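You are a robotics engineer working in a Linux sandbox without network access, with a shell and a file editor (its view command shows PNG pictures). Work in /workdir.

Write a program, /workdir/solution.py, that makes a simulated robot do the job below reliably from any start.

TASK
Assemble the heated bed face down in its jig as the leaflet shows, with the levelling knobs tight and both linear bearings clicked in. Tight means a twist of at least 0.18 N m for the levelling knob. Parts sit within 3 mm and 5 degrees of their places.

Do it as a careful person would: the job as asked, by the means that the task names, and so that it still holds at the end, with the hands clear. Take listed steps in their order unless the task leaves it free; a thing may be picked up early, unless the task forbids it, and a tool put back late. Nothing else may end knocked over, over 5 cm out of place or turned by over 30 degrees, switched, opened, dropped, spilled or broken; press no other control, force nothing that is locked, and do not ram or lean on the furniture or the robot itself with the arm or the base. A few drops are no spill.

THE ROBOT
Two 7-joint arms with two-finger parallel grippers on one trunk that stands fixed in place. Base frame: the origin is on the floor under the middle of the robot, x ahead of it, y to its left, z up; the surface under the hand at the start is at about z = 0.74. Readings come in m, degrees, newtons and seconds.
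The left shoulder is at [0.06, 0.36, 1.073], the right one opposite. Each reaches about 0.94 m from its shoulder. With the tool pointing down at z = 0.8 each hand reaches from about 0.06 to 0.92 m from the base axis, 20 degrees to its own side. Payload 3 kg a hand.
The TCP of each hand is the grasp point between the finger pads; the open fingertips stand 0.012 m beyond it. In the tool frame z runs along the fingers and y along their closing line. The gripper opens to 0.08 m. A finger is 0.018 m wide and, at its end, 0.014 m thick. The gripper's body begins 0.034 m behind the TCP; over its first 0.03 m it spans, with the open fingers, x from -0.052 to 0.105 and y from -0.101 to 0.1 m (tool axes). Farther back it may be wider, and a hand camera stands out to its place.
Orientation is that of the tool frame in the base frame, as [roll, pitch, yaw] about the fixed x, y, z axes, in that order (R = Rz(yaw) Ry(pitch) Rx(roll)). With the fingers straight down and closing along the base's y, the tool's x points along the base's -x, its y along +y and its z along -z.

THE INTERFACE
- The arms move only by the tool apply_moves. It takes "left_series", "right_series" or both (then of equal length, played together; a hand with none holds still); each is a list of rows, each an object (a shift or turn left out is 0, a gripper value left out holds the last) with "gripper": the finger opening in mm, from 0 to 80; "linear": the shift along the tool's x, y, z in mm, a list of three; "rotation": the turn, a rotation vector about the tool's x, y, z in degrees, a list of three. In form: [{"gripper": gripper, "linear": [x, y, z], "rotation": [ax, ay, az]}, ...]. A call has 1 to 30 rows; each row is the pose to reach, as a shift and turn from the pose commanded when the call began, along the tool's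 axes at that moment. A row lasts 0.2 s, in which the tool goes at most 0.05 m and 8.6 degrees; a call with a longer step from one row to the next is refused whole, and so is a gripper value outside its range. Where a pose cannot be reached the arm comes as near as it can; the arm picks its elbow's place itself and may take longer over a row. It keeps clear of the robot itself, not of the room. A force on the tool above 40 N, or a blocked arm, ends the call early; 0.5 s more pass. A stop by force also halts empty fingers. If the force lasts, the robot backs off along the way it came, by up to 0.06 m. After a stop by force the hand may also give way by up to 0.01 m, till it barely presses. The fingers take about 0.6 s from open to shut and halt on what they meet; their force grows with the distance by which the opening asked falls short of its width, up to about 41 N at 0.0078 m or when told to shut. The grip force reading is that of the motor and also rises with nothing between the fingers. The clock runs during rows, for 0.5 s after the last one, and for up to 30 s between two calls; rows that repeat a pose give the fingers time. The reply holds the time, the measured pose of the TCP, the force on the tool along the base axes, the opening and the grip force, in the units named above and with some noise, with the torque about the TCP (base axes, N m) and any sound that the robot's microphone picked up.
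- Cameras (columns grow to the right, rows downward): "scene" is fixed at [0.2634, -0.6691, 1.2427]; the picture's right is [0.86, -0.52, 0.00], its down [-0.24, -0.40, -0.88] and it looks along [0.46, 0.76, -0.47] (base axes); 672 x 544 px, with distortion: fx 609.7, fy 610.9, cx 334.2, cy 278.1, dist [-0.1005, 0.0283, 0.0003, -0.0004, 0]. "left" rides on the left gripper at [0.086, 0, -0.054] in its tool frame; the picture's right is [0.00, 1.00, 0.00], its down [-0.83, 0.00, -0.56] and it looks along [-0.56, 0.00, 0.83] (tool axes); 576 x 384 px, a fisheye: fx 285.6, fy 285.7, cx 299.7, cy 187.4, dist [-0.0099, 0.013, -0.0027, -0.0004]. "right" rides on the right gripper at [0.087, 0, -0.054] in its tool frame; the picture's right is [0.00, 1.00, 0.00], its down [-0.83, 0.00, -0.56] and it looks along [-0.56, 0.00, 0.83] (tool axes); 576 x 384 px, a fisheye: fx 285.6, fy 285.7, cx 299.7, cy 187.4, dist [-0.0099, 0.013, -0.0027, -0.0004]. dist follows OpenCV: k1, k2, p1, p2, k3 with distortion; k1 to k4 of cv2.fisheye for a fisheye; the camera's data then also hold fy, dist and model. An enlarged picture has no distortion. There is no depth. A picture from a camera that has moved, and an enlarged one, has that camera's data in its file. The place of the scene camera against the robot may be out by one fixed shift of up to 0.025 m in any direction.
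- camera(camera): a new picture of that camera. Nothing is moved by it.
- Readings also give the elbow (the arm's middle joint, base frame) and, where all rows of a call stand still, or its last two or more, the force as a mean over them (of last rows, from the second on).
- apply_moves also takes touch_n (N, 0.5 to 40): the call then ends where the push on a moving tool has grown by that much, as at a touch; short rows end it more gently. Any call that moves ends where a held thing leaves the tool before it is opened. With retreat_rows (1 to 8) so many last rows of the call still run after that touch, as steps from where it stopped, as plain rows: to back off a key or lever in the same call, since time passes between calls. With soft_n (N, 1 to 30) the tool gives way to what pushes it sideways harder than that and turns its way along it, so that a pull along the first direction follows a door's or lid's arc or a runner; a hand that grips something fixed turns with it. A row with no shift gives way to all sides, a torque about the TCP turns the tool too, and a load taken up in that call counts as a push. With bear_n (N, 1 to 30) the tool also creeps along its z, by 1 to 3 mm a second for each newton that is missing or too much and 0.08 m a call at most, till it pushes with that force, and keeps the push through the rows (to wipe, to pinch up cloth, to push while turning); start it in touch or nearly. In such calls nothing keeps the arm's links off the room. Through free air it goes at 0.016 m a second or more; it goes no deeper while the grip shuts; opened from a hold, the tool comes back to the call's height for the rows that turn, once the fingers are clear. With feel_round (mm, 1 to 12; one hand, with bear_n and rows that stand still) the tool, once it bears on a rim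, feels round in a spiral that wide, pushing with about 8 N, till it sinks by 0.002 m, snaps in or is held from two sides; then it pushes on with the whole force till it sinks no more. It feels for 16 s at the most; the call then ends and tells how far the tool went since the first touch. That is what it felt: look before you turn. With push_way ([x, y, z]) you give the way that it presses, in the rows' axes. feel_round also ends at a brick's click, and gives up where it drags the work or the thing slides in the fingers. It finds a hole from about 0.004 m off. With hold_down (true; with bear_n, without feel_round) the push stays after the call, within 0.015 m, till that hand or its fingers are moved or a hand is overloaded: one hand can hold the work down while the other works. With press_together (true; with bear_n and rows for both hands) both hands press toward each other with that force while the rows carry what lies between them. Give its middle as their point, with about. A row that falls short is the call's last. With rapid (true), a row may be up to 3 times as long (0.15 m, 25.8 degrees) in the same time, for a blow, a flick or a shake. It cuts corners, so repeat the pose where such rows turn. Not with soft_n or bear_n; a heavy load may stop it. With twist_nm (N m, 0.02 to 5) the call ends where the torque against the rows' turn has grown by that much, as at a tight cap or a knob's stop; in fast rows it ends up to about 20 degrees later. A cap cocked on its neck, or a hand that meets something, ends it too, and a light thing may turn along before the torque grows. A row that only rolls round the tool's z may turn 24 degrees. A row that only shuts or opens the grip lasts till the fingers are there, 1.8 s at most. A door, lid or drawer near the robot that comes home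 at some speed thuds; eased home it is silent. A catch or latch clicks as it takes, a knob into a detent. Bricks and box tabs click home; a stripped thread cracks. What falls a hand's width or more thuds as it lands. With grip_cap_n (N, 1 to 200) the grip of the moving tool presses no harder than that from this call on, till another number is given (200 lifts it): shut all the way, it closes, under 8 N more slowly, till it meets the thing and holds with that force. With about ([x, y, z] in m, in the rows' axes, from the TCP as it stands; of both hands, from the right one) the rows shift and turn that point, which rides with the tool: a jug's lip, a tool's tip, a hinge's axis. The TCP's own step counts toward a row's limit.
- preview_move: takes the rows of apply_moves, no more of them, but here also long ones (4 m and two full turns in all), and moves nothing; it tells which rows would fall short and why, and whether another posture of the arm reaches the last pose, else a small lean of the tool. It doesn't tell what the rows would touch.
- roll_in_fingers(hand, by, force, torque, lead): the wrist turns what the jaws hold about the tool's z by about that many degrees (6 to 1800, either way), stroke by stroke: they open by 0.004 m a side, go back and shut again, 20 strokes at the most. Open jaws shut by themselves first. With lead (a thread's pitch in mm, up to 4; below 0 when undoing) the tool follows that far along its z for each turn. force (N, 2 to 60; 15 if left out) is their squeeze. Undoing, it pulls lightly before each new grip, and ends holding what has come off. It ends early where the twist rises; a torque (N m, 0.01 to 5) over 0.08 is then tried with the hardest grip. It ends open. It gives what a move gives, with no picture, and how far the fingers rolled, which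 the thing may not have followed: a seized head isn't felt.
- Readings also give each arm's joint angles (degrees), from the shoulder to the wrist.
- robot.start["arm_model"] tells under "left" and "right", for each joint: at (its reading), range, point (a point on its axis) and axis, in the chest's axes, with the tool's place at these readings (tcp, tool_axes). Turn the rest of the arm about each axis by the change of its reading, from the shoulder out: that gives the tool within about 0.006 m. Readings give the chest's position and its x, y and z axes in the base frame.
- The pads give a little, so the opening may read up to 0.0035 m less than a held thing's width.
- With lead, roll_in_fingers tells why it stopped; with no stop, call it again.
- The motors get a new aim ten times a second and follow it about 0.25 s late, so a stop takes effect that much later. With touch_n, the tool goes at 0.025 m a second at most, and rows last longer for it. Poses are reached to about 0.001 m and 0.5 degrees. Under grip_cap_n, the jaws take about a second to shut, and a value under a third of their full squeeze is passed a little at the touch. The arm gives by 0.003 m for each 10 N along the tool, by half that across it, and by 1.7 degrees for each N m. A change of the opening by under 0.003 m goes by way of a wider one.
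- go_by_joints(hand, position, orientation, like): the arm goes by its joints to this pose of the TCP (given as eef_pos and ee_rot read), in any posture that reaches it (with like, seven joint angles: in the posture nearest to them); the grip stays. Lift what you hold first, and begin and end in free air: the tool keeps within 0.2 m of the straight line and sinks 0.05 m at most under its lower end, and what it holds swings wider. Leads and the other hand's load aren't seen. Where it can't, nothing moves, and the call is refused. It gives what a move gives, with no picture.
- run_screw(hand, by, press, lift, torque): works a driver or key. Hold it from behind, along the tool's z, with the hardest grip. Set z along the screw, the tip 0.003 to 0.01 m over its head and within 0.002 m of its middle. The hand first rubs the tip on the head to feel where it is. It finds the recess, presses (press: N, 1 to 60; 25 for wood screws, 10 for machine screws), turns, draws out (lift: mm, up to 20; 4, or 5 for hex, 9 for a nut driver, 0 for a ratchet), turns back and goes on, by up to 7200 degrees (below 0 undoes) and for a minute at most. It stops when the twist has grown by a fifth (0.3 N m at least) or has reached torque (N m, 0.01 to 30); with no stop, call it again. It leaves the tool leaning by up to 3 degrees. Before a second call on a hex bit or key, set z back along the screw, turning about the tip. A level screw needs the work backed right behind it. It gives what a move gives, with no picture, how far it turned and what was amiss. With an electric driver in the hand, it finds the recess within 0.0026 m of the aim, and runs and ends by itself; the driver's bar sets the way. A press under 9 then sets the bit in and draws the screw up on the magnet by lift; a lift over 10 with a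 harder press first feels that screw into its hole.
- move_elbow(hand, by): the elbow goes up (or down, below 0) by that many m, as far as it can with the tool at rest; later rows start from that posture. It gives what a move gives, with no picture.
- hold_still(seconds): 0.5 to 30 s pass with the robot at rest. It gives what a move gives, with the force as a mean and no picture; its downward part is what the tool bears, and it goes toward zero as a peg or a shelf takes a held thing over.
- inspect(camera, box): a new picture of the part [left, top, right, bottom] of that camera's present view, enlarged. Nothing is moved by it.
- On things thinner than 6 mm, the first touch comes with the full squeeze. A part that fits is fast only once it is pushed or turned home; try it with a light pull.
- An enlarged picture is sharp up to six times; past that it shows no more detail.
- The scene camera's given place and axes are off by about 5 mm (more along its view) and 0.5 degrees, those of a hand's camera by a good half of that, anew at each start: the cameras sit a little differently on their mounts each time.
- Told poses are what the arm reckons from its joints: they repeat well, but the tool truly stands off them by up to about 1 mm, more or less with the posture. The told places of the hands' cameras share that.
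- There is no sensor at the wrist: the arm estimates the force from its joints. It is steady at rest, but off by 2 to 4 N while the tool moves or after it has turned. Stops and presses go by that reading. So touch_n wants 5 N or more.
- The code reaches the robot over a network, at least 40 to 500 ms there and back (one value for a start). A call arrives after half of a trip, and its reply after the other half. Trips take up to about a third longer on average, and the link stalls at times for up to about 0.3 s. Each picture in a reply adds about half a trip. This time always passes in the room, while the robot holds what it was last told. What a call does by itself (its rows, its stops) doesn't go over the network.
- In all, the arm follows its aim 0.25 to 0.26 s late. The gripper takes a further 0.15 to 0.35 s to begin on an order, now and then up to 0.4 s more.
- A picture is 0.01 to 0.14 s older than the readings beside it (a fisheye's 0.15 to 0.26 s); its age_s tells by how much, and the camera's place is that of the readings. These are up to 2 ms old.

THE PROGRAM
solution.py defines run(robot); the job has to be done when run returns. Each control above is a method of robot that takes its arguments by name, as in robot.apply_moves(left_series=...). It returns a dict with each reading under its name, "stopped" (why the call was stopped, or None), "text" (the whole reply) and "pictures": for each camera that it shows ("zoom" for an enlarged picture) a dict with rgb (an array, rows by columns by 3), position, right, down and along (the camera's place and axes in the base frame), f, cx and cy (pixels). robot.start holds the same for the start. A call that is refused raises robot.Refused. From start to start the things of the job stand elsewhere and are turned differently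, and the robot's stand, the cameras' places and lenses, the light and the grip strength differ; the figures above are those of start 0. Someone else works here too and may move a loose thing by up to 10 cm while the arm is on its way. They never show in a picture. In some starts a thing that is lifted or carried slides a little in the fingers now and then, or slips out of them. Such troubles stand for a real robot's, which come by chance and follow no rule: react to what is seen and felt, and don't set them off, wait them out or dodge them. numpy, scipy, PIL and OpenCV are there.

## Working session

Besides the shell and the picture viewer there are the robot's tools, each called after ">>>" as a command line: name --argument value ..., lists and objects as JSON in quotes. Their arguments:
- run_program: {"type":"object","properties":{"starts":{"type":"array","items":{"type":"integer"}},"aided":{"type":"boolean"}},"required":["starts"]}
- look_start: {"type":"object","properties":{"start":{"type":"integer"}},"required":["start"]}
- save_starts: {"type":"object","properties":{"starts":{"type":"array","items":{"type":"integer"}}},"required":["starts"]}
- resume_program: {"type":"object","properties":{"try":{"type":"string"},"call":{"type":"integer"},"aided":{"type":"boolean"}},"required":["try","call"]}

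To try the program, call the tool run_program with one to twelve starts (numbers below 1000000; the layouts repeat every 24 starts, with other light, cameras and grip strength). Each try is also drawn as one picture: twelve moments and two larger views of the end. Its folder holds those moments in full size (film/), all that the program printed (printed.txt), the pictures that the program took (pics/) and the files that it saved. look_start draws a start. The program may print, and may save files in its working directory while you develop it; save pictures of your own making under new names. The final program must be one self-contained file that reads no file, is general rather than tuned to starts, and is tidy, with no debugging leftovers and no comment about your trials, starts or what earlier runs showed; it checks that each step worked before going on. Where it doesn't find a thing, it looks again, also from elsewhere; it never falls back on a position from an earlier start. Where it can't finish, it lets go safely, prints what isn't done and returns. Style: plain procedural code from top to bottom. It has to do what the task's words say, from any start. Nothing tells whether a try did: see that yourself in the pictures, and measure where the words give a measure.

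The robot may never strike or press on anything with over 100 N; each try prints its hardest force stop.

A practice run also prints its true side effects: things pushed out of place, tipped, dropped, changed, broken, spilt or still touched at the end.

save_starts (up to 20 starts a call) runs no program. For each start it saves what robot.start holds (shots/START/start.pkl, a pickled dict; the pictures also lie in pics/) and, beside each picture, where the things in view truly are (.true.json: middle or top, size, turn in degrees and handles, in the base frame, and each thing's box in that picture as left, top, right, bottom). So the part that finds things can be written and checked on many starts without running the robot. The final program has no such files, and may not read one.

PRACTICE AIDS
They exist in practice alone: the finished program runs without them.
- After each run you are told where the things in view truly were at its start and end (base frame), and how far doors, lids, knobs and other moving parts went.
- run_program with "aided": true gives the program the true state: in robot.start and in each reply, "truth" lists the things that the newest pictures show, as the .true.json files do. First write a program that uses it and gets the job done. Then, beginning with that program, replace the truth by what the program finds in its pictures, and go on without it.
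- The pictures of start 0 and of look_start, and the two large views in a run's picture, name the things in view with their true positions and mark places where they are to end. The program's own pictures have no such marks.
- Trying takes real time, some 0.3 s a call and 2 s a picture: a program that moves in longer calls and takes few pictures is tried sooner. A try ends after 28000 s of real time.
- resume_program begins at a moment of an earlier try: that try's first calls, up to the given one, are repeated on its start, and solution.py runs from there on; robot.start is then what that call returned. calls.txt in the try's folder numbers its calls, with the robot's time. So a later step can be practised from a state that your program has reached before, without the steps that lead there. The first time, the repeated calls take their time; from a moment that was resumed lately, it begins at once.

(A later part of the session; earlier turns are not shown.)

>>> run_program --starts '[72,73,74,75,76,77,78,79,80,81,82,83]'

```text
start 72: the program ran to its end; ended at 1249 s after 674 calls; force stops 0; side effects: none; picture: runs/025_start72/film.png
truly, at the start (base frame, m): cable guide middle [0.605, -0.006, 0.747], turned 43.0 degrees; short silicone spacer middle [0.688, -0.022, 0.747], turned -110.0 degrees; silicone spacer middle [0.569, 0.107, 0.749], turned -81.0 degrees; silicone spacer middle [0.759, 0.001, 0.749], turned 66.0 degrees; silicone spacer middle [0.666, -0.142, 0.749], turned 145.0 degrees; bed carriage middle [0.773, 0.482, 0.749], turned 150.0 degrees; linear bearing middle [0.827, -0.078, 0.747], turned -152.0 degrees; linear bearing middle [0.422, -0.133, 0.747], turned 171.0 degrees; levelling knob middle [0.717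, 0.314, 0.747], turned -54.0 degrees; levelling knob middle [0.821, -0.263, 0.747], turned -138.0 degrees; levelling knob middle [0.534, -0.181, 0.747], turned -20.0 degrees; levelling knob middle [0.548, 0.261, 0.747], turned -138.0 degrees; pinned planet carrier middle [0.63, -0.345, 0.755], turned -70.0 degrees; bare stepper motor middle [0.62, -0.455, 0.771], turned -86.0 degrees; ring gear housing middle [0.757, -0.418, 0.751], turned -78.0 degrees; heated bed middle [0.705, 0.14, 0.758], turned -90.0 degrees
truly, at the end (base frame, m): cable guide middle [0.781, 0.084, 0.75], turned -89.0 degrees; short silicone spacer middle [0.776, 0.07, 0.753], turned -120.0 degrees; silicone spacer middle [0.775, 0.21, 0.752], turned -42.0 degrees; silicone spacer middle [0.635, 0.071, 0.752], turned 102.0 degrees; silicone spacer middle [0.636, 0.21, 0.752], turned -169.0 degrees; bed carriage middle [0.705, 0.141, 0.77], turned 90.0 degrees; linear bearing middle [0.668, 0.141, 0.775], turned -90.0 degrees; linear bearing middle [0.742, 0.141, 0.774], turned -90.0 degrees; levelling knob middle [0.775, 0.21, 0.77], turned -125.0 degrees; levelling knob middle [0.635, 0.07, 0.77], turned 143.0 degrees; levelling knob middle [0.635, 0.21, 0.77], turned -59.0 degrees; levelling knob middle [0.775, 0.07, 0.77], turned 103.0 degrees; bare stepper motor middle [0.62, -0.455, 0.771], turned -86.0 degrees; pinned planet carrier middle [0.63, -0.345, 0.755], turned -70.0 degrees; ring gear housing middle [0.757, -0.418, 0.751], turned -78.0 degrees; bearing bridge middle [0.778, -0.756, 0.758], turned -98.0 degrees
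The heated bed is assembled.

start 73: the program ran to its end; ended at 1445 s after 730 calls; force stops 0; side effects: none; picture: runs/025_start73/film.png
truly, at the start (base frame, m): cable guide middle [0.425, -0.337, 0.747], turned 178.0 degrees; short silicone spacer middle [0.784, 0.0, 0.747], turned 101.0 degrees; silicone spacer middle [0.851, -0.31, 0.749], turned 3.0 degrees; silicone spacer middle [0.715, -0.355, 0.749], turned -163.0 degrees; silicone spacer middle [0.758, -0.198, 0.749], turned 138.0 degrees; bed carriage middle [0.569, 0.273, 0.749], turned -59.0 degrees; linear bearing middle [0.669, -0.178, 0.747], turned -151.0 degrees; linear bearing middle [0.497, -0.06, 0.747], turned -12.0 degrees; levelling knob middle [0.636, -0.115, 0.747], turned -74.0 degrees; levelling knob middle [0.523, -0.148, 0.747], turned -132.0 degrees; levelling knob middle [0.584, -0.252, 0.747], turned 157.0 degrees; levelling knob middle [0.501, 0.084, 0.747], turned -33.0 degrees; heated bed middle [0.655, 0.04, 0.758], turned -90.0 degrees; pinned planet carrier middle [0.58, -0.445, 0.755], turned -70.0 degrees; bare stepper motor middle [0.57, -0.555, 0.771], turned -86.0 degrees
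truly, at the end (base frame, m): cable guide middle [0.73, -0.016, 0.75], turned -90.0 degrees; short silicone spacer middle [0.725, -0.03, 0.753], turned -173.0 degrees; silicone spacer middle [0.584, -0.029, 0.752], turned 22.0 degrees; silicone spacer middle [0.585, 0.11, 0.752], turned -144.0 degrees; bed carriage middle [0.656, 0.04, 0.77], turned -90.0 degrees; linear bearing middle [0.619, 0.041, 0.775], turned -90.0 degrees; linear bearing middle [0.693, 0.04, 0.774], turned -90.0 degrees; levelling knob middle [0.585, 0.111, 0.77], turned -145.0 degrees; levelling knob middle [0.725, 0.11, 0.77], turned -154.0 degrees; levelling knob middle [0.585, -0.029, 0.77], turned 144.0 degrees; levelling knob middle [0.725, -0.03, 0.77], turned -137.0 degrees; bare stepper motor middle [0.57, -0.555, 0.771], turned -86.0 degrees; pinned planet carrier middle [0.58, -0.445, 0.755], turned -70.0 degrees; ring gear housing middle [0.707, -0.518, 0.751], turned -78.0 degrees; bearing bridge middle [0.728, -0.856, 0.758], turned -98.0 degrees; leaflet middle [0.899, -0.69, 0.873], turned -90.0 degrees
The heated bed is assembled.

start 74: the program ran to its end; ended at 1276 s after 668 calls; force stops 0; side effects: none; picture: runs/025_start74/film.png
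truly, at the start (base frame, m): cable guide middle [0.804, 0.041, 0.747], turned -20.0 degrees; short silicone spacer middle [0.692, -0.068, 0.747], turned -74.0 degrees; silicone spacer middle [0.822, 0.115, 0.749], turned 135.0 degrees; silicone spacer middle [0.508, 0.143, 0.749], turned 125.0 degrees; silicone spacer middle [0.848, -0.105, 0.749], turned -144.0 degrees; bed carriage middle [0.691, 0.535, 0.749], turned 118.0 degrees; linear bearing middle [0.772, -0.163, 0.747], turned -152.0 degrees; linear bearing middle [0.717, -0.007, 0.747], turned 149.0 degrees; levelling knob middle [0.717, 0.049, 0.747], turned 88.0 degrees; levelling knob middle [0.575, -0.038, 0.747], turned -16.0 degrees; levelling knob middle [0.672, -0.17, 0.747], turned 158.0 degrees; levelling knob middle [0.672, 0.341, 0.747], turned 11.0 degrees; pinned planet carrier middle [0.63, -0.295, 0.755], turned -70.0 degrees; bare stepper motor middle [0.62, -0.405, 0.771], turned -86.0 degrees; heated bed middle [0.705, 0.19, 0.758], turned -90.0 degrees; ring gear housing middle [0.757, -0.368, 0.751], turned -78.0 degrees
truly, at the end (base frame, m): cable guide middle [0.78, 0.134, 0.75], turned -90.0 degrees; short silicone spacer middle [0.774, 0.12, 0.753], turned -64.0 degrees; silicone spacer middle [0.635, 0.261, 0.752], turned 62.0 degrees; silicone spacer middle [0.775, 0.26, 0.752], turned 134.0 degrees; silicone spacer middle [0.634, 0.121, 0.752], turned -69.0 degrees; bed carriage middle [0.705, 0.191, 0.77], turned 89.0 degrees; linear bearing middle [0.668, 0.191, 0.775], turned -90.0 degrees; linear bearing middle [0.742, 0.19, 0.774], turned 89.0 degrees; levelling knob middle [0.635, 0.261, 0.77], turned -7.0 degrees; levelling knob middle [0.775, 0.26, 0.77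], turned -70.0 degrees; levelling knob middle [0.635, 0.121, 0.77], turned 139.0 degrees; levelling knob middle [0.775, 0.12, 0.77], turned -113.0 degrees; bare stepper motor middle [0.62, -0.405, 0.771], turned -86.0 degrees; pinned planet carrier middle [0.63, -0.295, 0.755], turned -70.0 degrees; ring gear housing middle [0.757, -0.368, 0.751], turned -78.0 degrees; bearing bridge middle [0.778, -0.706, 0.758], turned -98.0 degrees
The heated bed is assembled.

start 75: the program ran to its end; ended at 1291 s after 765 calls; force stops 0; side effects: none; picture: runs/025_start75/film.png
truly, at the start (base frame, m): cable guide middle [0.771, 0.029, 0.747], turned 57.0 degrees; short silicone spacer middle [0.585, -0.086, 0.747], turned -69.0 degrees; silicone spacer middle [0.541, -0.024, 0.749], turned -70.0 degrees; silicone spacer middle [0.493, -0.073, 0.749], turned 178.0 degrees; silicone spacer middle [0.494, 0.144, 0.749], turned 178.0 degrees; bed carriage middle [0.625, 0.429, 0.749], turned 87.0 degrees; linear bearing middle [0.655, 0.033, 0.747], turned 166.0 degrees; linear bearing middle [0.411, 0.073, 0.747], turned 174.0 degrees; levelling knob middle [0.602, -0.173, 0.747], turned 3.0 degrees; levelling knob middle [0.875, -0.172, 0.747], turned 24.0 degrees; levelling knob middle [0.799, -0.164, 0.747], turned -169.0 degrees; levelling knob middle [0.8, 0.364, 0.747], turned 95.0 degrees; pinned planet carrier middle [0.63, -0.295, 0.755], turned -70.0 degrees; heated bed middle [0.705, 0.19, 0.758], turned -90.0 degrees; bare stepper motor middle [0.62, -0.405, 0.771], turned -86.0 degrees; ring gear housing middle [0.757, -0.368, 0.751], turned -78.0 degrees
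truly, at the end (base frame, m): cable guide middle [0.78, 0.134, 0.75], turned -89.0 degrees; short silicone spacer middle [0.774, 0.12, 0.753], turned 29.0 degrees; silicone spacer middle [0.634, 0.121, 0.752], turned -55.0 degrees; silicone spacer middle [0.635, 0.26, 0.752], turned -142.0 degrees; silicone spacer middle [0.775, 0.259, 0.752], turned -113.0 degrees; bed carriage middle [0.705, 0.191, 0.77], turned 90.0 degrees; linear bearing middle [0.668, 0.191, 0.775], turned 90.0 degrees; linear bearing middle [0.742, 0.19, 0.774], turned 90.0 degrees; levelling knob middle [0.775, 0.26, 0.77], turned 29.0 degrees; levelling knob middle [0.635, 0.12, 0.77], turned -6.0 degrees; levelling knob middle [0.635, 0.26, 0.77], turned 124.0 degrees; levelling knob middle [0.775, 0.12, 0.77], turned 46.0 degrees; bare stepper motor middle [0.62, -0.405, 0.771], turned -86.0 degrees; pinned planet carrier middle [0.63, -0.295, 0.755], turned -70.0 degrees; ring gear housing middle [0.757, -0.368, 0.751], turned -78.0 degrees; bearing bridge middle [0.778, -0.706, 0.758], turned -98.0 degrees
The heated bed is assembled.

start 76: the program ran to its end; ended at 1443 s after 783 calls; force stops 0; side effects: none; picture: runs/025_start76/film.png
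truly, at the start (base frame, m): cable guide middle [0.915, -0.229, 0.747], turned 136.0 degrees; short silicone spacer middle [0.825, 0.053, 0.747], turned 20.0 degrees; silicone spacer middle [0.736, -0.158, 0.749], turned -169.0 degrees; silicone spacer middle [0.514, 0.05, 0.749], turned 44.0 degrees; silicone spacer middle [0.767, -0.344, 0.749], turned -99.0 degrees; bed carriage middle [0.575, 0.341, 0.749], turned 10.0 degrees; linear bearing middle [0.623, -0.058, 0.747], turned -157.0 degrees; linear bearing middle [0.517, -0.106, 0.747], turned 58.0 degrees; levelling knob middle [0.548, -0.252, 0.747], turned -164.0 degrees; levelling knob middle [0.641, -0.147, 0.747], turned -106.0 degrees; levelling knob middle [0.726, -0.079, 0.747], turned -86.0 degrees; levelling knob middle [0.776, 0.285, 0.747], turned -19.0 degrees; pinned planet carrier middle [0.63, -0.395, 0.755], turned -70.0 degrees; heated bed middle [0.705, 0.09, 0.758], turned -90.0 degrees; bare stepper motor middle [0.62, -0.505, 0.771], turned -86.0 degrees; ring gear housing middle [0.757, -0.468, 0.751], turned -78.0 degrees
truly, at the end (base frame, m): cable guide middle [0.78, 0.033, 0.75], turned -90.0 degrees; short silicone spacer middle [0.774, 0.02, 0.753], turned -45.0 degrees; silicone spacer middle [0.635, 0.16, 0.752], turned -136.0 degrees; silicone spacer middle [0.776, 0.16, 0.752], turned 49.0 degrees; silicone spacer middle [0.635, 0.021, 0.752], turned -62.0 degrees; bed carriage middle [0.705, 0.09, 0.77], turned -90.0 degrees; linear bearing middle [0.668, 0.09, 0.775], turned -90.0 degrees; linear bearing middle [0.742, 0.09, 0.774], turned 90.0 degrees; levelling knob middle [0.635, 0.16, 0.77], turned 166.0 degrees; levelling knob middle [0.775, 0.16, 0.77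], turned -147.0 degrees; levelling knob middle [0.635, 0.02, 0.77], turned -121.0 degrees; levelling knob middle [0.775, 0.02, 0.77], turned -160.0 degrees; bare stepper motor middle [0.62, -0.505, 0.771], turned -86.0 degrees; pinned planet carrier middle [0.63, -0.395, 0.755], turned -70.0 degrees; ring gear housing middle [0.757, -0.468, 0.751], turned -78.0 degrees; bearing bridge middle [0.778, -0.806, 0.758], turned -98.0 degrees
The heated bed is assembled.

start 77: the program ran to its end; ended at 1089 s after 630 calls; force stops 0; side effects: none; picture: runs/025_start77/film.png
truly, at the start (base frame, m): cable guide middle [0.563, -0.024, 0.747], turned -24.0 degrees; short silicone spacer middle [0.663, -0.037, 0.747], turned 9.0 degrees; silicone spacer middle [0.908, -0.115, 0.749], turned 48.0 degrees; silicone spacer middle [0.594, 0.036, 0.749], turned -110.0 degrees; silicone spacer middle [0.444, 0.091, 0.749], turned 114.0 degrees; bed carriage middle [0.511, 0.421, 0.749], turned -94.0 degrees; linear bearing middle [0.484, 0.066, 0.747], turned 78.0 degrees; linear bearing middle [0.687, -0.165, 0.747], turned -1.0 degrees; levelling knob middle [0.771, 0.017, 0.747], turned -64.0 degrees; levelling knob middle [0.528, -0.134, 0.747], turned 175.0 degrees; levelling knob middle [0.468, -0.018, 0.747], turned -11.0 degrees; levelling knob middle [0.76, 0.342, 0.747], turned -19.0 degrees; pinned planet carrier middle [0.58, -0.295, 0.755], turned -70.0 degrees; heated bed middle [0.655, 0.19, 0.758], turned -90.0 degrees; ring gear housing middle [0.707, -0.368, 0.751], turned -78.0 degrees; bare stepper motor middle [0.57, -0.405, 0.771], turned -86.0 degrees
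truly, at the end (base frame, m): cable guide middle [0.73, 0.135, 0.75], turned -90.0 degrees; short silicone spacer middle [0.724, 0.121, 0.753], turned 65.0 degrees; silicone spacer middle [0.584, 0.121, 0.752], turned 112.0 degrees; silicone spacer middle [0.584, 0.26, 0.752], turned -95.0 degrees; silicone spacer middle [0.725, 0.26, 0.752], turned 169.0 degrees; bed carriage middle [0.654, 0.19, 0.77], turned -90.0 degrees; linear bearing middle [0.691, 0.19, 0.774], turned 90.0 degrees; linear bearing middle [0.617, 0.191, 0.775], turned -90.0 degrees; levelling knob middle [0.584, 0.12, 0.77], turned 157.0 degrees; levelling knob middle [0.725, 0.26, 0.77], turned 141.0 degrees; levelling knob middle [0.724, 0.12, 0.77], turned -87.0 degrees; levelling knob middle [0.585, 0.26, 0.77], turned -155.0 degrees; bare stepper motor middle [0.57, -0.405, 0.771], turned -86.0 degrees; bearing bridge middle [0.728, -0.706, 0.758], turned -98.0 degrees; pinned planet carrier middle [0.58, -0.295, 0.755], turned -70.0 degrees; ring gear housing middle [0.707, -0.368, 0.751], turned -78.0 degrees
The heated bed is assembled.

start 78: the program ran to its end; ended at 1167 s after 660 calls; force stops 0; side effects: none; picture: runs/025_start78/film.png
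truly, at the start (base frame, m): cable guide middle [0.871, -0.184, 0.747], turned 22.0 degrees; short silicone spacer middle [0.414, -0.042, 0.747], turned -120.0 degrees; silicone spacer middle [0.496, 0.093, 0.749], turned 65.0 degrees; silicone spacer middle [0.68, 0.023, 0.749], turned -179.0 degrees; silicone spacer middle [0.678, -0.272, 0.749], turned -28.0 degrees; bed carriage middle [0.553, 0.401, 0.749], turned 48.0 degrees; linear bearing middle [0.671, -0.103, 0.747], turned -130.0 degrees; linear bearing middle [0.746, -0.041, 0.747], turned 115.0 degrees; levelling knob middle [0.5, 0.033, 0.747], turned -32.0 degrees; levelling knob middle [0.6, -0.108, 0.747], turned -157.0 degrees; levelling knob middle [0.605, -0.254, 0.747], turned 137.0 degrees; levelling knob middle [0.733, 0.302, 0.747], turned -143.0 degrees; pinned planet carrier middle [0.58, -0.345, 0.755], turned -70.0 degrees; heated bed middle [0.655, 0.14, 0.758], turned -90.0 degrees; bare stepper motor middle [0.57, -0.455, 0.771], turned -86.0 degrees; ring gear housing middle [0.707, -0.418, 0.751], turned -78.0 degrees
truly, at the end (base frame, m): cable guide middle [0.73, 0.084, 0.75], turned -90.0 degrees; short silicone spacer middle [0.724, 0.07, 0.753], turned -110.0 degrees; silicone spacer middle [0.725, 0.209, 0.752], turned 100.0 degrees; silicone spacer middle [0.585, 0.211, 0.752], turned -160.0 degrees; silicone spacer middle [0.585, 0.071, 0.752], turned 32.0 degrees; bed carriage middle [0.655, 0.14, 0.77], turned 90.0 degrees; linear bearing middle [0.692, 0.14, 0.774], turned -90.0 degrees; linear bearing middle [0.618, 0.14, 0.775], turned 90.0 degrees; levelling knob middle [0.725, 0.07, 0.77], turned -108.0 degrees; levelling knob middle [0.585, 0.21, 0.77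], turned 150.0 degrees; levelling knob middle [0.585, 0.07, 0.77], turned 111.0 degrees; levelling knob middle [0.725, 0.21, 0.77], turned 116.0 degrees; bare stepper motor middle [0.57, -0.455, 0.771], turned -86.0 degrees; pinned planet carrier middle [0.58, -0.345, 0.755], turned -70.0 degrees; ring gear housing middle [0.707, -0.418, 0.751], turned -78.0 degrees; bearing bridge middle [0.728, -0.756, 0.758], turned -98.0 degrees
The heated bed is assembled.

start 79: the program ran to its end; ended at 1231 s after 675 calls; force stops 0; side effects: none; picture: runs/025_start79/film.png
truly, at the start (base frame, m): cable guide middle [0.731, -0.088, 0.747], turned 23.0 degrees; short silicone spacer middle [0.668, -0.077, 0.747], turned 123.0 degrees; silicone spacer middle [0.446, -0.065, 0.749], turned -128.0 degrees; silicone spacer middle [0.809, 0.018, 0.749], turned 121.0 degrees; silicone spacer middle [0.843, -0.272, 0.749], turned -77.0 degrees; bed carriage middle [0.598, 0.424, 0.749], turned 149.0 degrees; linear bearing middle [0.529, -0.174, 0.747], turned -145.0 degrees; linear bearing middle [0.485, -0.279, 0.747], turned 79.0 degrees; levelling knob middle [0.609, -0.21, 0.747], turned 135.0 degrees; levelling knob middle [0.511, -0.02, 0.747], turned -20.0 degrees; levelling knob middle [0.59, -0.061, 0.747], turned -115.0 degrees; levelling knob middle [0.463, 0.136, 0.747], turned 134.0 degrees; pinned planet carrier middle [0.58, -0.395, 0.755], turned -70.0 degrees; heated bed middle [0.655, 0.09, 0.758], turned -90.0 degrees; ring gear housing middle [0.707, -0.468, 0.751], turned -78.0 degrees; bare stepper motor middle [0.57, -0.505, 0.771], turned -86.0 degrees
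truly, at the end (base frame, m): cable guide middle [0.73, 0.034, 0.75], turned -90.0 degrees; short silicone spacer middle [0.725, 0.02, 0.753], turned 138.0 degrees; silicone spacer middle [0.726, 0.16, 0.752], turned -84.0 degrees; silicone spacer middle [0.585, 0.16, 0.752], turned 47.0 degrees; silicone spacer middle [0.585, 0.021, 0.752], turned -28.0 degrees; bed carriage middle [0.655, 0.091, 0.77], turned 90.0 degrees; linear bearing middle [0.692, 0.091, 0.774], turned -91.0 degrees; linear bearing middle [0.618, 0.091, 0.775], turned 90.0 degrees; levelling knob middle [0.585, 0.021, 0.77], turned 74.0 degrees; levelling knob middle [0.725, 0.16, 0.77], turned -36.0 degrees; levelling knob middle [0.585, 0.161, 0.77], turned 178.0 degrees; levelling knob middle [0.725, 0.02, 0.77], turned 6.0 degrees; bare stepper motor middle [0.57, -0.505, 0.771], turned -86.0 degrees; pinned planet carrier middle [0.58, -0.395, 0.755], turned -70.0 degrees; ring gear housing middle [0.707, -0.468, 0.751], turned -78.0 degrees; bearing bridge middle [0.728, -0.806, 0.758], turned -98.0 degrees
The heated bed is assembled.

start 80: the program ran to its end; ended at 1276 s after 653 calls; force stops 0; side effects: none; picture: runs/025_start80/film.png
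truly, at the start (base frame, m): cable guide middle [0.558, -0.124, 0.747], turned 66.0 degrees; short silicone spacer middle [0.607, -0.207, 0.747], turned 54.0 degrees; silicone spacer middle [0.832, 0.189, 0.749], turned 157.0 degrees; silicone spacer middle [0.728, -0.228, 0.749], turned 14.0 degrees; silicone spacer middle [0.567, 0.162, 0.749], turned -5.0 degrees; bed carriage middle [0.605, 0.459, 0.749], turned 100.0 degrees; linear bearing middle [0.734, 0.001, 0.747], turned -171.0 degrees; linear bearing middle [0.679, -0.124, 0.747], turned -22.0 degrees; levelling knob middle [0.498, 0.082, 0.747], turned 166.0 degrees; levelling knob middle [0.664, -0.061, 0.747], turned 63.0 degrees; levelling knob middle [0.564, -0.041, 0.747], turned 4.0 degrees; levelling knob middle [0.747, 0.376, 0.747], turned -51.0 degrees; heated bed middle [0.705, 0.19, 0.758], turned -90.0 degrees; pinned planet carrier middle [0.63, -0.295, 0.755], turned -70.0 degrees; bare stepper motor middle [0.62, -0.405, 0.771], turned -86.0 degrees; leaflet middle [0.961, 0.146, 0.873], turned -89.0 degrees
truly, at the end (base frame, m): cable guide middle [0.78, 0.134, 0.75], turned -90.0 degrees; short silicone spacer middle [0.774, 0.12, 0.753], turned 160.0 degrees; silicone spacer middle [0.635, 0.261, 0.752], turned 88.0 degrees; silicone spacer middle [0.635, 0.121, 0.752], turned 68.0 degrees; silicone spacer middle [0.775, 0.26, 0.752], turned 29.0 degrees; bed carriage middle [0.705, 0.19, 0.77], turned 90.0 degrees; linear bearing middle [0.742, 0.19, 0.774], turned 90.0 degrees; linear bearing middle [0.668, 0.19, 0.775], turned -90.0 degrees; levelling knob middle [0.774, 0.12, 0.77], turned 26.0 degrees; levelling knob middle [0.634, 0.121, 0.77], turned 5.0 degrees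; levelling knob middle [0.775, 0.26, 0.77], turned -18.0 degrees; levelling knob middle [0.635, 0.261, 0.77], turned -160.0 degrees; bare stepper motor middle [0.62, -0.405, 0.771], turned -86.0 degrees; pinned planet carrier middle [0.63, -0.295, 0.755], turned -70.0 degrees; ring gear housing middle [0.757, -0.368, 0.751], turned -78.0 degrees; bearing bridge middle [0.778, -0.706, 0.758], turned -98.0 degrees
The heated bed is assembled.

start 81: the program ran to its end; ended at 1209 s after 651 calls; force stops 0; side effects: none; picture: runs/025_start81/film.png
truly, at the start (base frame, m): cable guide middle [0.81, 0.042, 0.747], turned -69.0 degrees; short silicone spacer middle [0.602, 0.176, 0.747], turned -3.0 degrees; silicone spacer middle [0.605, 0.089, 0.749], turned -82.0 degrees; silicone spacer middle [0.829, -0.148, 0.749], turned 15.0 degrees; silicone spacer middle [0.872, -0.127, 0.749], turned 78.0 degrees; bed carriage middle [0.713, 0.513, 0.749], turned -138.0 degrees; linear bearing middle [0.672, -0.12, 0.747], turned -166.0 degrees; linear bearing middle [0.739, 0.036, 0.747], turned 87.0 degrees; levelling knob middle [0.566, 0.229, 0.747], turned 28.0 degrees; levelling knob middle [0.596, -0.04, 0.747], turned 149.0 degrees; levelling knob middle [0.66, 0.041, 0.747], turned 122.0 degrees; levelling knob middle [0.885, 0.496, 0.747], turned -135.0 degrees; pinned planet carrier middle [0.68, -0.245, 0.755], turned -70.0 degrees; bare stepper motor middle [0.67, -0.355, 0.771], turned -86.0 degrees; ring gear housing middle [0.807, -0.318, 0.751], turned -78.0 degrees; heated bed middle [0.755, 0.24, 0.758], turned -90.0 degrees
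truly, at the end (base frame, m): cable guide middle [0.83, 0.184, 0.75], turned -90.0 degrees; short silicone spacer middle [0.824, 0.17, 0.753], turned 45.0 degrees; silicone spacer middle [0.685, 0.311, 0.752], turned 75.0 degrees; silicone spacer middle [0.684, 0.171, 0.752], turned 174.0 degrees; bed carriage middle [0.755, 0.241, 0.77], turned 90.0 degrees; linear bearing middle [0.718, 0.241, 0.775], turned 90.0 degrees; linear bearing middle [0.792, 0.24, 0.774], turned 90.0 degrees; levelling knob middle [0.825, 0.17, 0.77], turned -85.0 degrees; levelling knob middle [0.825, 0.31, 0.77], turned 137.0 degrees; levelling knob middle [0.685, 0.31, 0.77], turned 56.0 degrees; levelling knob middle [0.685, 0.17, 0.77], turned 104.0 degrees; bare stepper motor middle [0.67, -0.355, 0.771], turned -86.0 degrees; bearing bridge middle [0.828, -0.656, 0.758], turned -98.0 degrees; pinned planet carrier middle [0.68, -0.245, 0.755], turned -70.0 degrees; ring gear housing middle [0.807, -0.318, 0.751], turned -78.0 degrees
The heated bed is assembled.

start 82: the program ran to its end; ended at 1269 s after 649 calls; force stops 0; side effects: none; picture: runs/025_start82/film.png
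truly, at the start (base frame, m): cable guide middle [0.683, -0.17, 0.747], turned 157.0 degrees; short silicone spacer middle [0.489, -0.157, 0.747], turned 26.0 degrees; silicone spacer middle [0.829, -0.21, 0.749], turned -146.0 degrees; silicone spacer middle [0.815, -0.032, 0.749], turned -81.0 degrees; silicone spacer middle [0.678, -0.033, 0.749], turned -111.0 degrees; bed carriage middle [0.526, 0.438, 0.749], turned 92.0 degrees; linear bearing middle [0.492, 0.094, 0.747], turned 75.0 degrees; linear bearing middle [0.779, 0.022, 0.747], turned -144.0 degrees; levelling knob middle [0.698, 0.346, 0.747], turned -5.0 degrees; levelling knob middle [0.55, -0.023, 0.747], turned -54.0 degrees; levelling knob middle [0.632, -0.098, 0.747], turned 17.0 degrees; levelling knob middle [0.759, 0.349, 0.747], turned 8.0 degrees; pinned planet carrier middle [0.63, -0.295, 0.755], turned -70.0 degrees; bare stepper motor middle [0.62, -0.405, 0.771], turned -86.0 degrees; ring gear housing middle [0.757, -0.368, 0.751], turned -78.0 degrees; heated bed middle [0.705, 0.19, 0.758], turned -90.0 degrees
truly, at the end (base frame, m): cable guide middle [0.78, 0.134, 0.75], turned -90.0 degrees; short silicone spacer middle [0.774, 0.12, 0.753], turned 31.0 degrees; silicone spacer middle [0.635, 0.121, 0.752], turned -127.0 degrees; silicone spacer middle [0.635, 0.26, 0.752], turned -5.0 degrees; silicone spacer middle [0.775, 0.259, 0.752], turned -81.0 degrees; bed carriage middle [0.705, 0.19, 0.77], turned 89.0 degrees; linear bearing middle [0.742, 0.19, 0.774], turned 90.0 degrees; linear bearing middle [0.668, 0.191, 0.775], turned -91.0 degrees; levelling knob middle [0.775, 0.26, 0.77], turned -80.0 degrees; levelling knob middle [0.775, 0.12, 0.77], turned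 -122.0 degrees; levelling knob middle [0.635, 0.121, 0.77], turned 0.0 degrees; levelling knob middle [0.635, 0.261, 0.77], turned -79.0 degrees; bare stepper motor middle [0.62, -0.405, 0.771], turned -86.0 degrees; pinned planet carrier middle [0.63, -0.295, 0.755], turned -70.0 degrees; ring gear housing middle [0.757, -0.368, 0.751], turned -78.0 degrees; bearing bridge middle [0.778, -0.706, 0.758], turned -98.0 degrees
The heated bed is assembled.

start 83: the program ran to its end; ended at 1261 s after 659 calls; force stops 0; side effects: none; picture: runs/025_start83/film.png
truly, at the start (base frame, m): cable guide middle [0.537, 0.195, 0.747], turned 50.0 degrees; short silicone spacer middle [0.83, -0.048, 0.747], turned -11.0 degrees; silicone spacer middle [0.763, -0.119, 0.749], turned 156.0 degrees; silicone spacer middle [0.659, -0.177, 0.749], turned -165.0 degrees; silicone spacer middle [0.735, 0.099, 0.749], turned -107.0 degrees; bed carriage middle [0.618, 0.489, 0.749], turned 29.0 degrees; linear bearing middle [0.664, -0.021, 0.747], turned -141.0 degrees; linear bearing middle [0.683, 0.049, 0.747], turned -92.0 degrees; levelling knob middle [0.773, 0.04, 0.747], turned -32.0 degrees; levelling knob middle [0.498, -0.043, 0.747], turned 18.0 degrees; levelling knob middle [0.652, -0.119, 0.747], turned 43.0 degrees; levelling knob middle [0.794, 0.394, 0.747], turned -9.0 degrees; pinned planet carrier middle [0.63, -0.245, 0.755], turned -70.0 degrees; heated bed middle [0.705, 0.24, 0.758], turned -90.0 degrees; bare stepper motor middle [0.62, -0.355, 0.771], turned -86.0 degrees; ring gear housing middle [0.757, -0.318, 0.751], turned -78.0 degrees
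truly, at the end (base frame, m): cable guide middle [0.78, 0.184, 0.75], turned -89.0 degrees; short silicone spacer middle [0.774, 0.17, 0.753], turned 76.0 degrees; silicone spacer middle [0.635, 0.17, 0.752], turned -111.0 degrees; bed carriage middle [0.706, 0.24, 0.77], turned -90.0 degrees; linear bearing middle [0.669, 0.24, 0.775], turned -90.0 degrees; linear bearing middle [0.743, 0.24, 0.774], turned -90.0 degrees; levelling knob middle [0.635, 0.17, 0.77], turned -103.0 degrees; levelling knob middle [0.775, 0.17, 0.77], turned -99.0 degrees; levelling knob middle [0.635, 0.31, 0.77], turned -33.0 degrees; levelling knob middle [0.775, 0.31, 0.77], turned -98.0 degrees; bare stepper motor middle [0.62, -0.355, 0.771], turned -86.0 degrees; bearing bridge middle [0.778, -0.656, 0.758], turned -98.0 degrees; pinned planet carrier middle [0.63, -0.245, 0.755], turned -70.0 degrees; ring gear housing middle [0.757, -0.318, 0.751], turned -78.0 degrees; heated bed middle [0.705, 0.24, 0.758], turned -90.0 degrees
The heated bed is assembled.
```

```bash
cd /workdir && cat an.py | head -60; python3 an.py 025
```

```text
import sys,glob,re
for d in sorted(glob.glob(f'/workdir/runs/{sys.argv[1]}*'),key=lambda d:int(d.split('start')[1])):
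    L=open(d+'/trace.txt').read().split('\n'); out=[]; tw=[]; last=0; cur=''
    for l in L:
        if l.startswith('== '): out.append(cur); m=re.match(r'== call (\d+) \((\w\w)',l); cur=f'{m[2]}{m[1]}:'
        elif l.startswith('#'):
            if 'stir<' in l: cur+='~'
            if ' tighten<' in l:
                v=float(l.split('Tz=')[1].split()[0])
                if re.search(r'g=[45][0-9.]+/0',l): tw.append(round(100*(last-v)))
                last=v
            if 'out of reach' in l: cur+='R'
            elif '!!' in l and not re.search('touch|torque grew|snap',l): cur+='!'
            if 'thud' in l: cur+='T'
            if 'pop' in l or 'crack' in l: cur+='POP'
        elif '> best_spot' in l: cur+='S' if l.endswith('None') else '.'
        elif '> plan_grip' in l and l.endswith('None'): cur+='G'
        elif '> pick' in l: cur+='p' if l.endswith('True') else 'P'
        elif '> set_down' in l: cur+='d'
        elif '> sink' in l and l.endswith('False'): cur+='K'
        elif '> click_in' in l and l.endswith('False'): cur+='C'
        elif '> insert' in l: cur+='i' if l.endswith('True') else 'I'
        elif '> tighten' in l: cur+=f'{len(tw)-1}'+str(tw[-5:]).replace(' ','')+'N'*l.endswith('False'); tw=[]
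        elif 'DROP' in l: cur+='_v_'
        elif 'FAIL' in l: cur+='FAIL'
        elif '> spot_stray' in l: cur+='y' if l.endswith('None') else 'Y'
        elif '> mend' in l: cur+='M'
        elif '> measure_fitted' in l and l.endswith('None'): cur+='F'
    print(d.split('start')[1],'|',re.sub(r'(.)\1{5,}',lambda m:f'{m[1]}x{len(m[0])}',' '.join(out[1:]+[cur]))[:900])
72 | ca33:.pd.pi sh80:.p~i sp107:.pi sp132:.pd.pi sp179:.pd.pi ca226:.pi kn254:.pi17[9,43,51,42,38] kn331:.pi16[2,39,34,38,54] kn405:.pi19[67,26,13,52,51] kn488:.pd.pi16[13,44,36,31,51] be584:.pi be614:.pd.pi
73 | ca33:.pd.pi sh80:.pd.pi sp127:.pd.P.p~i sp183:.pd.pi sp230:.pd.p~i ca279:.pi kn307:.pi18[22,13,24,44,20] kn387:.pi18[27,14,13,37,22] kn467:.pi17[16,43,50,50,20] kn544:.pd.pi16[-8,36,43,36,21] be640:.pi be670:.pd.pi
74 | ca33:.pd.pi sh78:.pi sp103:.pi sp128:.pd.pi sp173:.pd.pi ca220:.pi kn248:.pi17[5,52,32,32,46] kn325:.pi16[15,43,15,38,26] kn402:.pi18[15,34,40,31,49] kn482:.pd.pi16[3,32,44,26,31] be578:.pi be608:.pd.pi
75 | ca33:.pi sh60:.pi sp85:.pi sp110:.pi sp135:.pi ca160:.pi kn188:.pi41[11,19,27,22,59] kn337:.pi42[9,34,24,31,19] kn489:.pd.pi19[45,24,14,27,37] kn594:.pd.pi18[35,13,26,19,39] be699:.pi be729:.pi
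76 | ca33:.pd.p~i sh82:.pd.p~i sp129:.pi sp154:.pd.pi sp201:.p!dS.pd.pi ca283:.pi kn311:.pi24[35,2,15,42,30] kn409:.pi17[46,22,9,34,32] kn486:.pd.pi17[21,7,21,42,21] kn585:.pd.pi28[23,1,13,22,18] be717:.pi be747:.pi
77 | ca33:.pd.pi sh79:.pi sp104:.pi sp129:.pi sp154:.pd.pi ca201:.pi kn229:.pi18[56,7,42,55,19] kn309:.pi17[46,27,-8,47,44] kn386:.pi18[31,18,9,47,30] kn466:.pi16[-17,40,36,40,25] be540:.pi be570:.pd.pi
78 | ca33:.pd.pi sh81:.pi sp106:.pi sp131:.pi sp156:.p!d.pi ca203:.pi kn231:.pi19[14,22,25,15,21] kn314:.pi17[42,35,4,25,30] kn391:.pi18[44,36,31,9,47] kn471:.pd.pi17[22,35,17,28,41] be570:.pi be600:.pd.pi
79 | ca33:.pd.pi sh81:.pi sp106:.pi sp131:.pd.pi sp176:.pd.pi ca223:.pi kn251:.pi18[34,39,14,29,20] kn331:.pi16[3,27,18,33,51] kn405:.pi19[24,17,58,11,22] kn488:.pd.pi16[-4,38,47,38,63] be585:.pi be615:.pd.pi
80 | ca33:.pi sh60:.pd.pi sp107:.pi sp132:.pd.pi sp177:.pd.pi ca224:.pi kn252:.pi17[14,26,25,26,47] kn329:.pi16[16,30,43,18,38] kn403:.pi17[5,23,43,26,42] kn480:.pi16[3,20,37,32,24] be554:.pi be584:....pd.pi
81 | ca33:.pi sh58:.pi sp83:.pi sp108:.pd.pi sp155:.pd.pi ca202:.pi kn230:.pi17[8,27,39,59,49] kn307:.pi18[45,17,15,53,31] kn387:.pi17[5,63,35,54,29] kn464:.pd.pi17[28,16,54,40,19] be561:.pi be591:.pd.pi
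82 | ca33:.pd.P.pi sh94:.pi sp119:.pi sp144:.pd.pi sp191:.pd.pi ca238:.pi kn266:.pi17[15,33,26,21,21] kn343:.pi16[28,41,21,33,25] kn417:.pi19[16,26,29,33,29] kn500:.pi19[19,17,26,2,19] be583:.pi be613:.pi
83 | ca33:.pd.pi sh80:.pd.pi sp127:.pi sp152:.P.pd.pi sp206:.pd.pi ca253:.pi kn281:.pi18[-1,48,19,23,32] kn361:.pi15[2,3,22,26,33] kn435:.pi17[21,53,35,14,38] kn512:.pi18[23,42,17,27,36] be592:.pi be622:.pi
```

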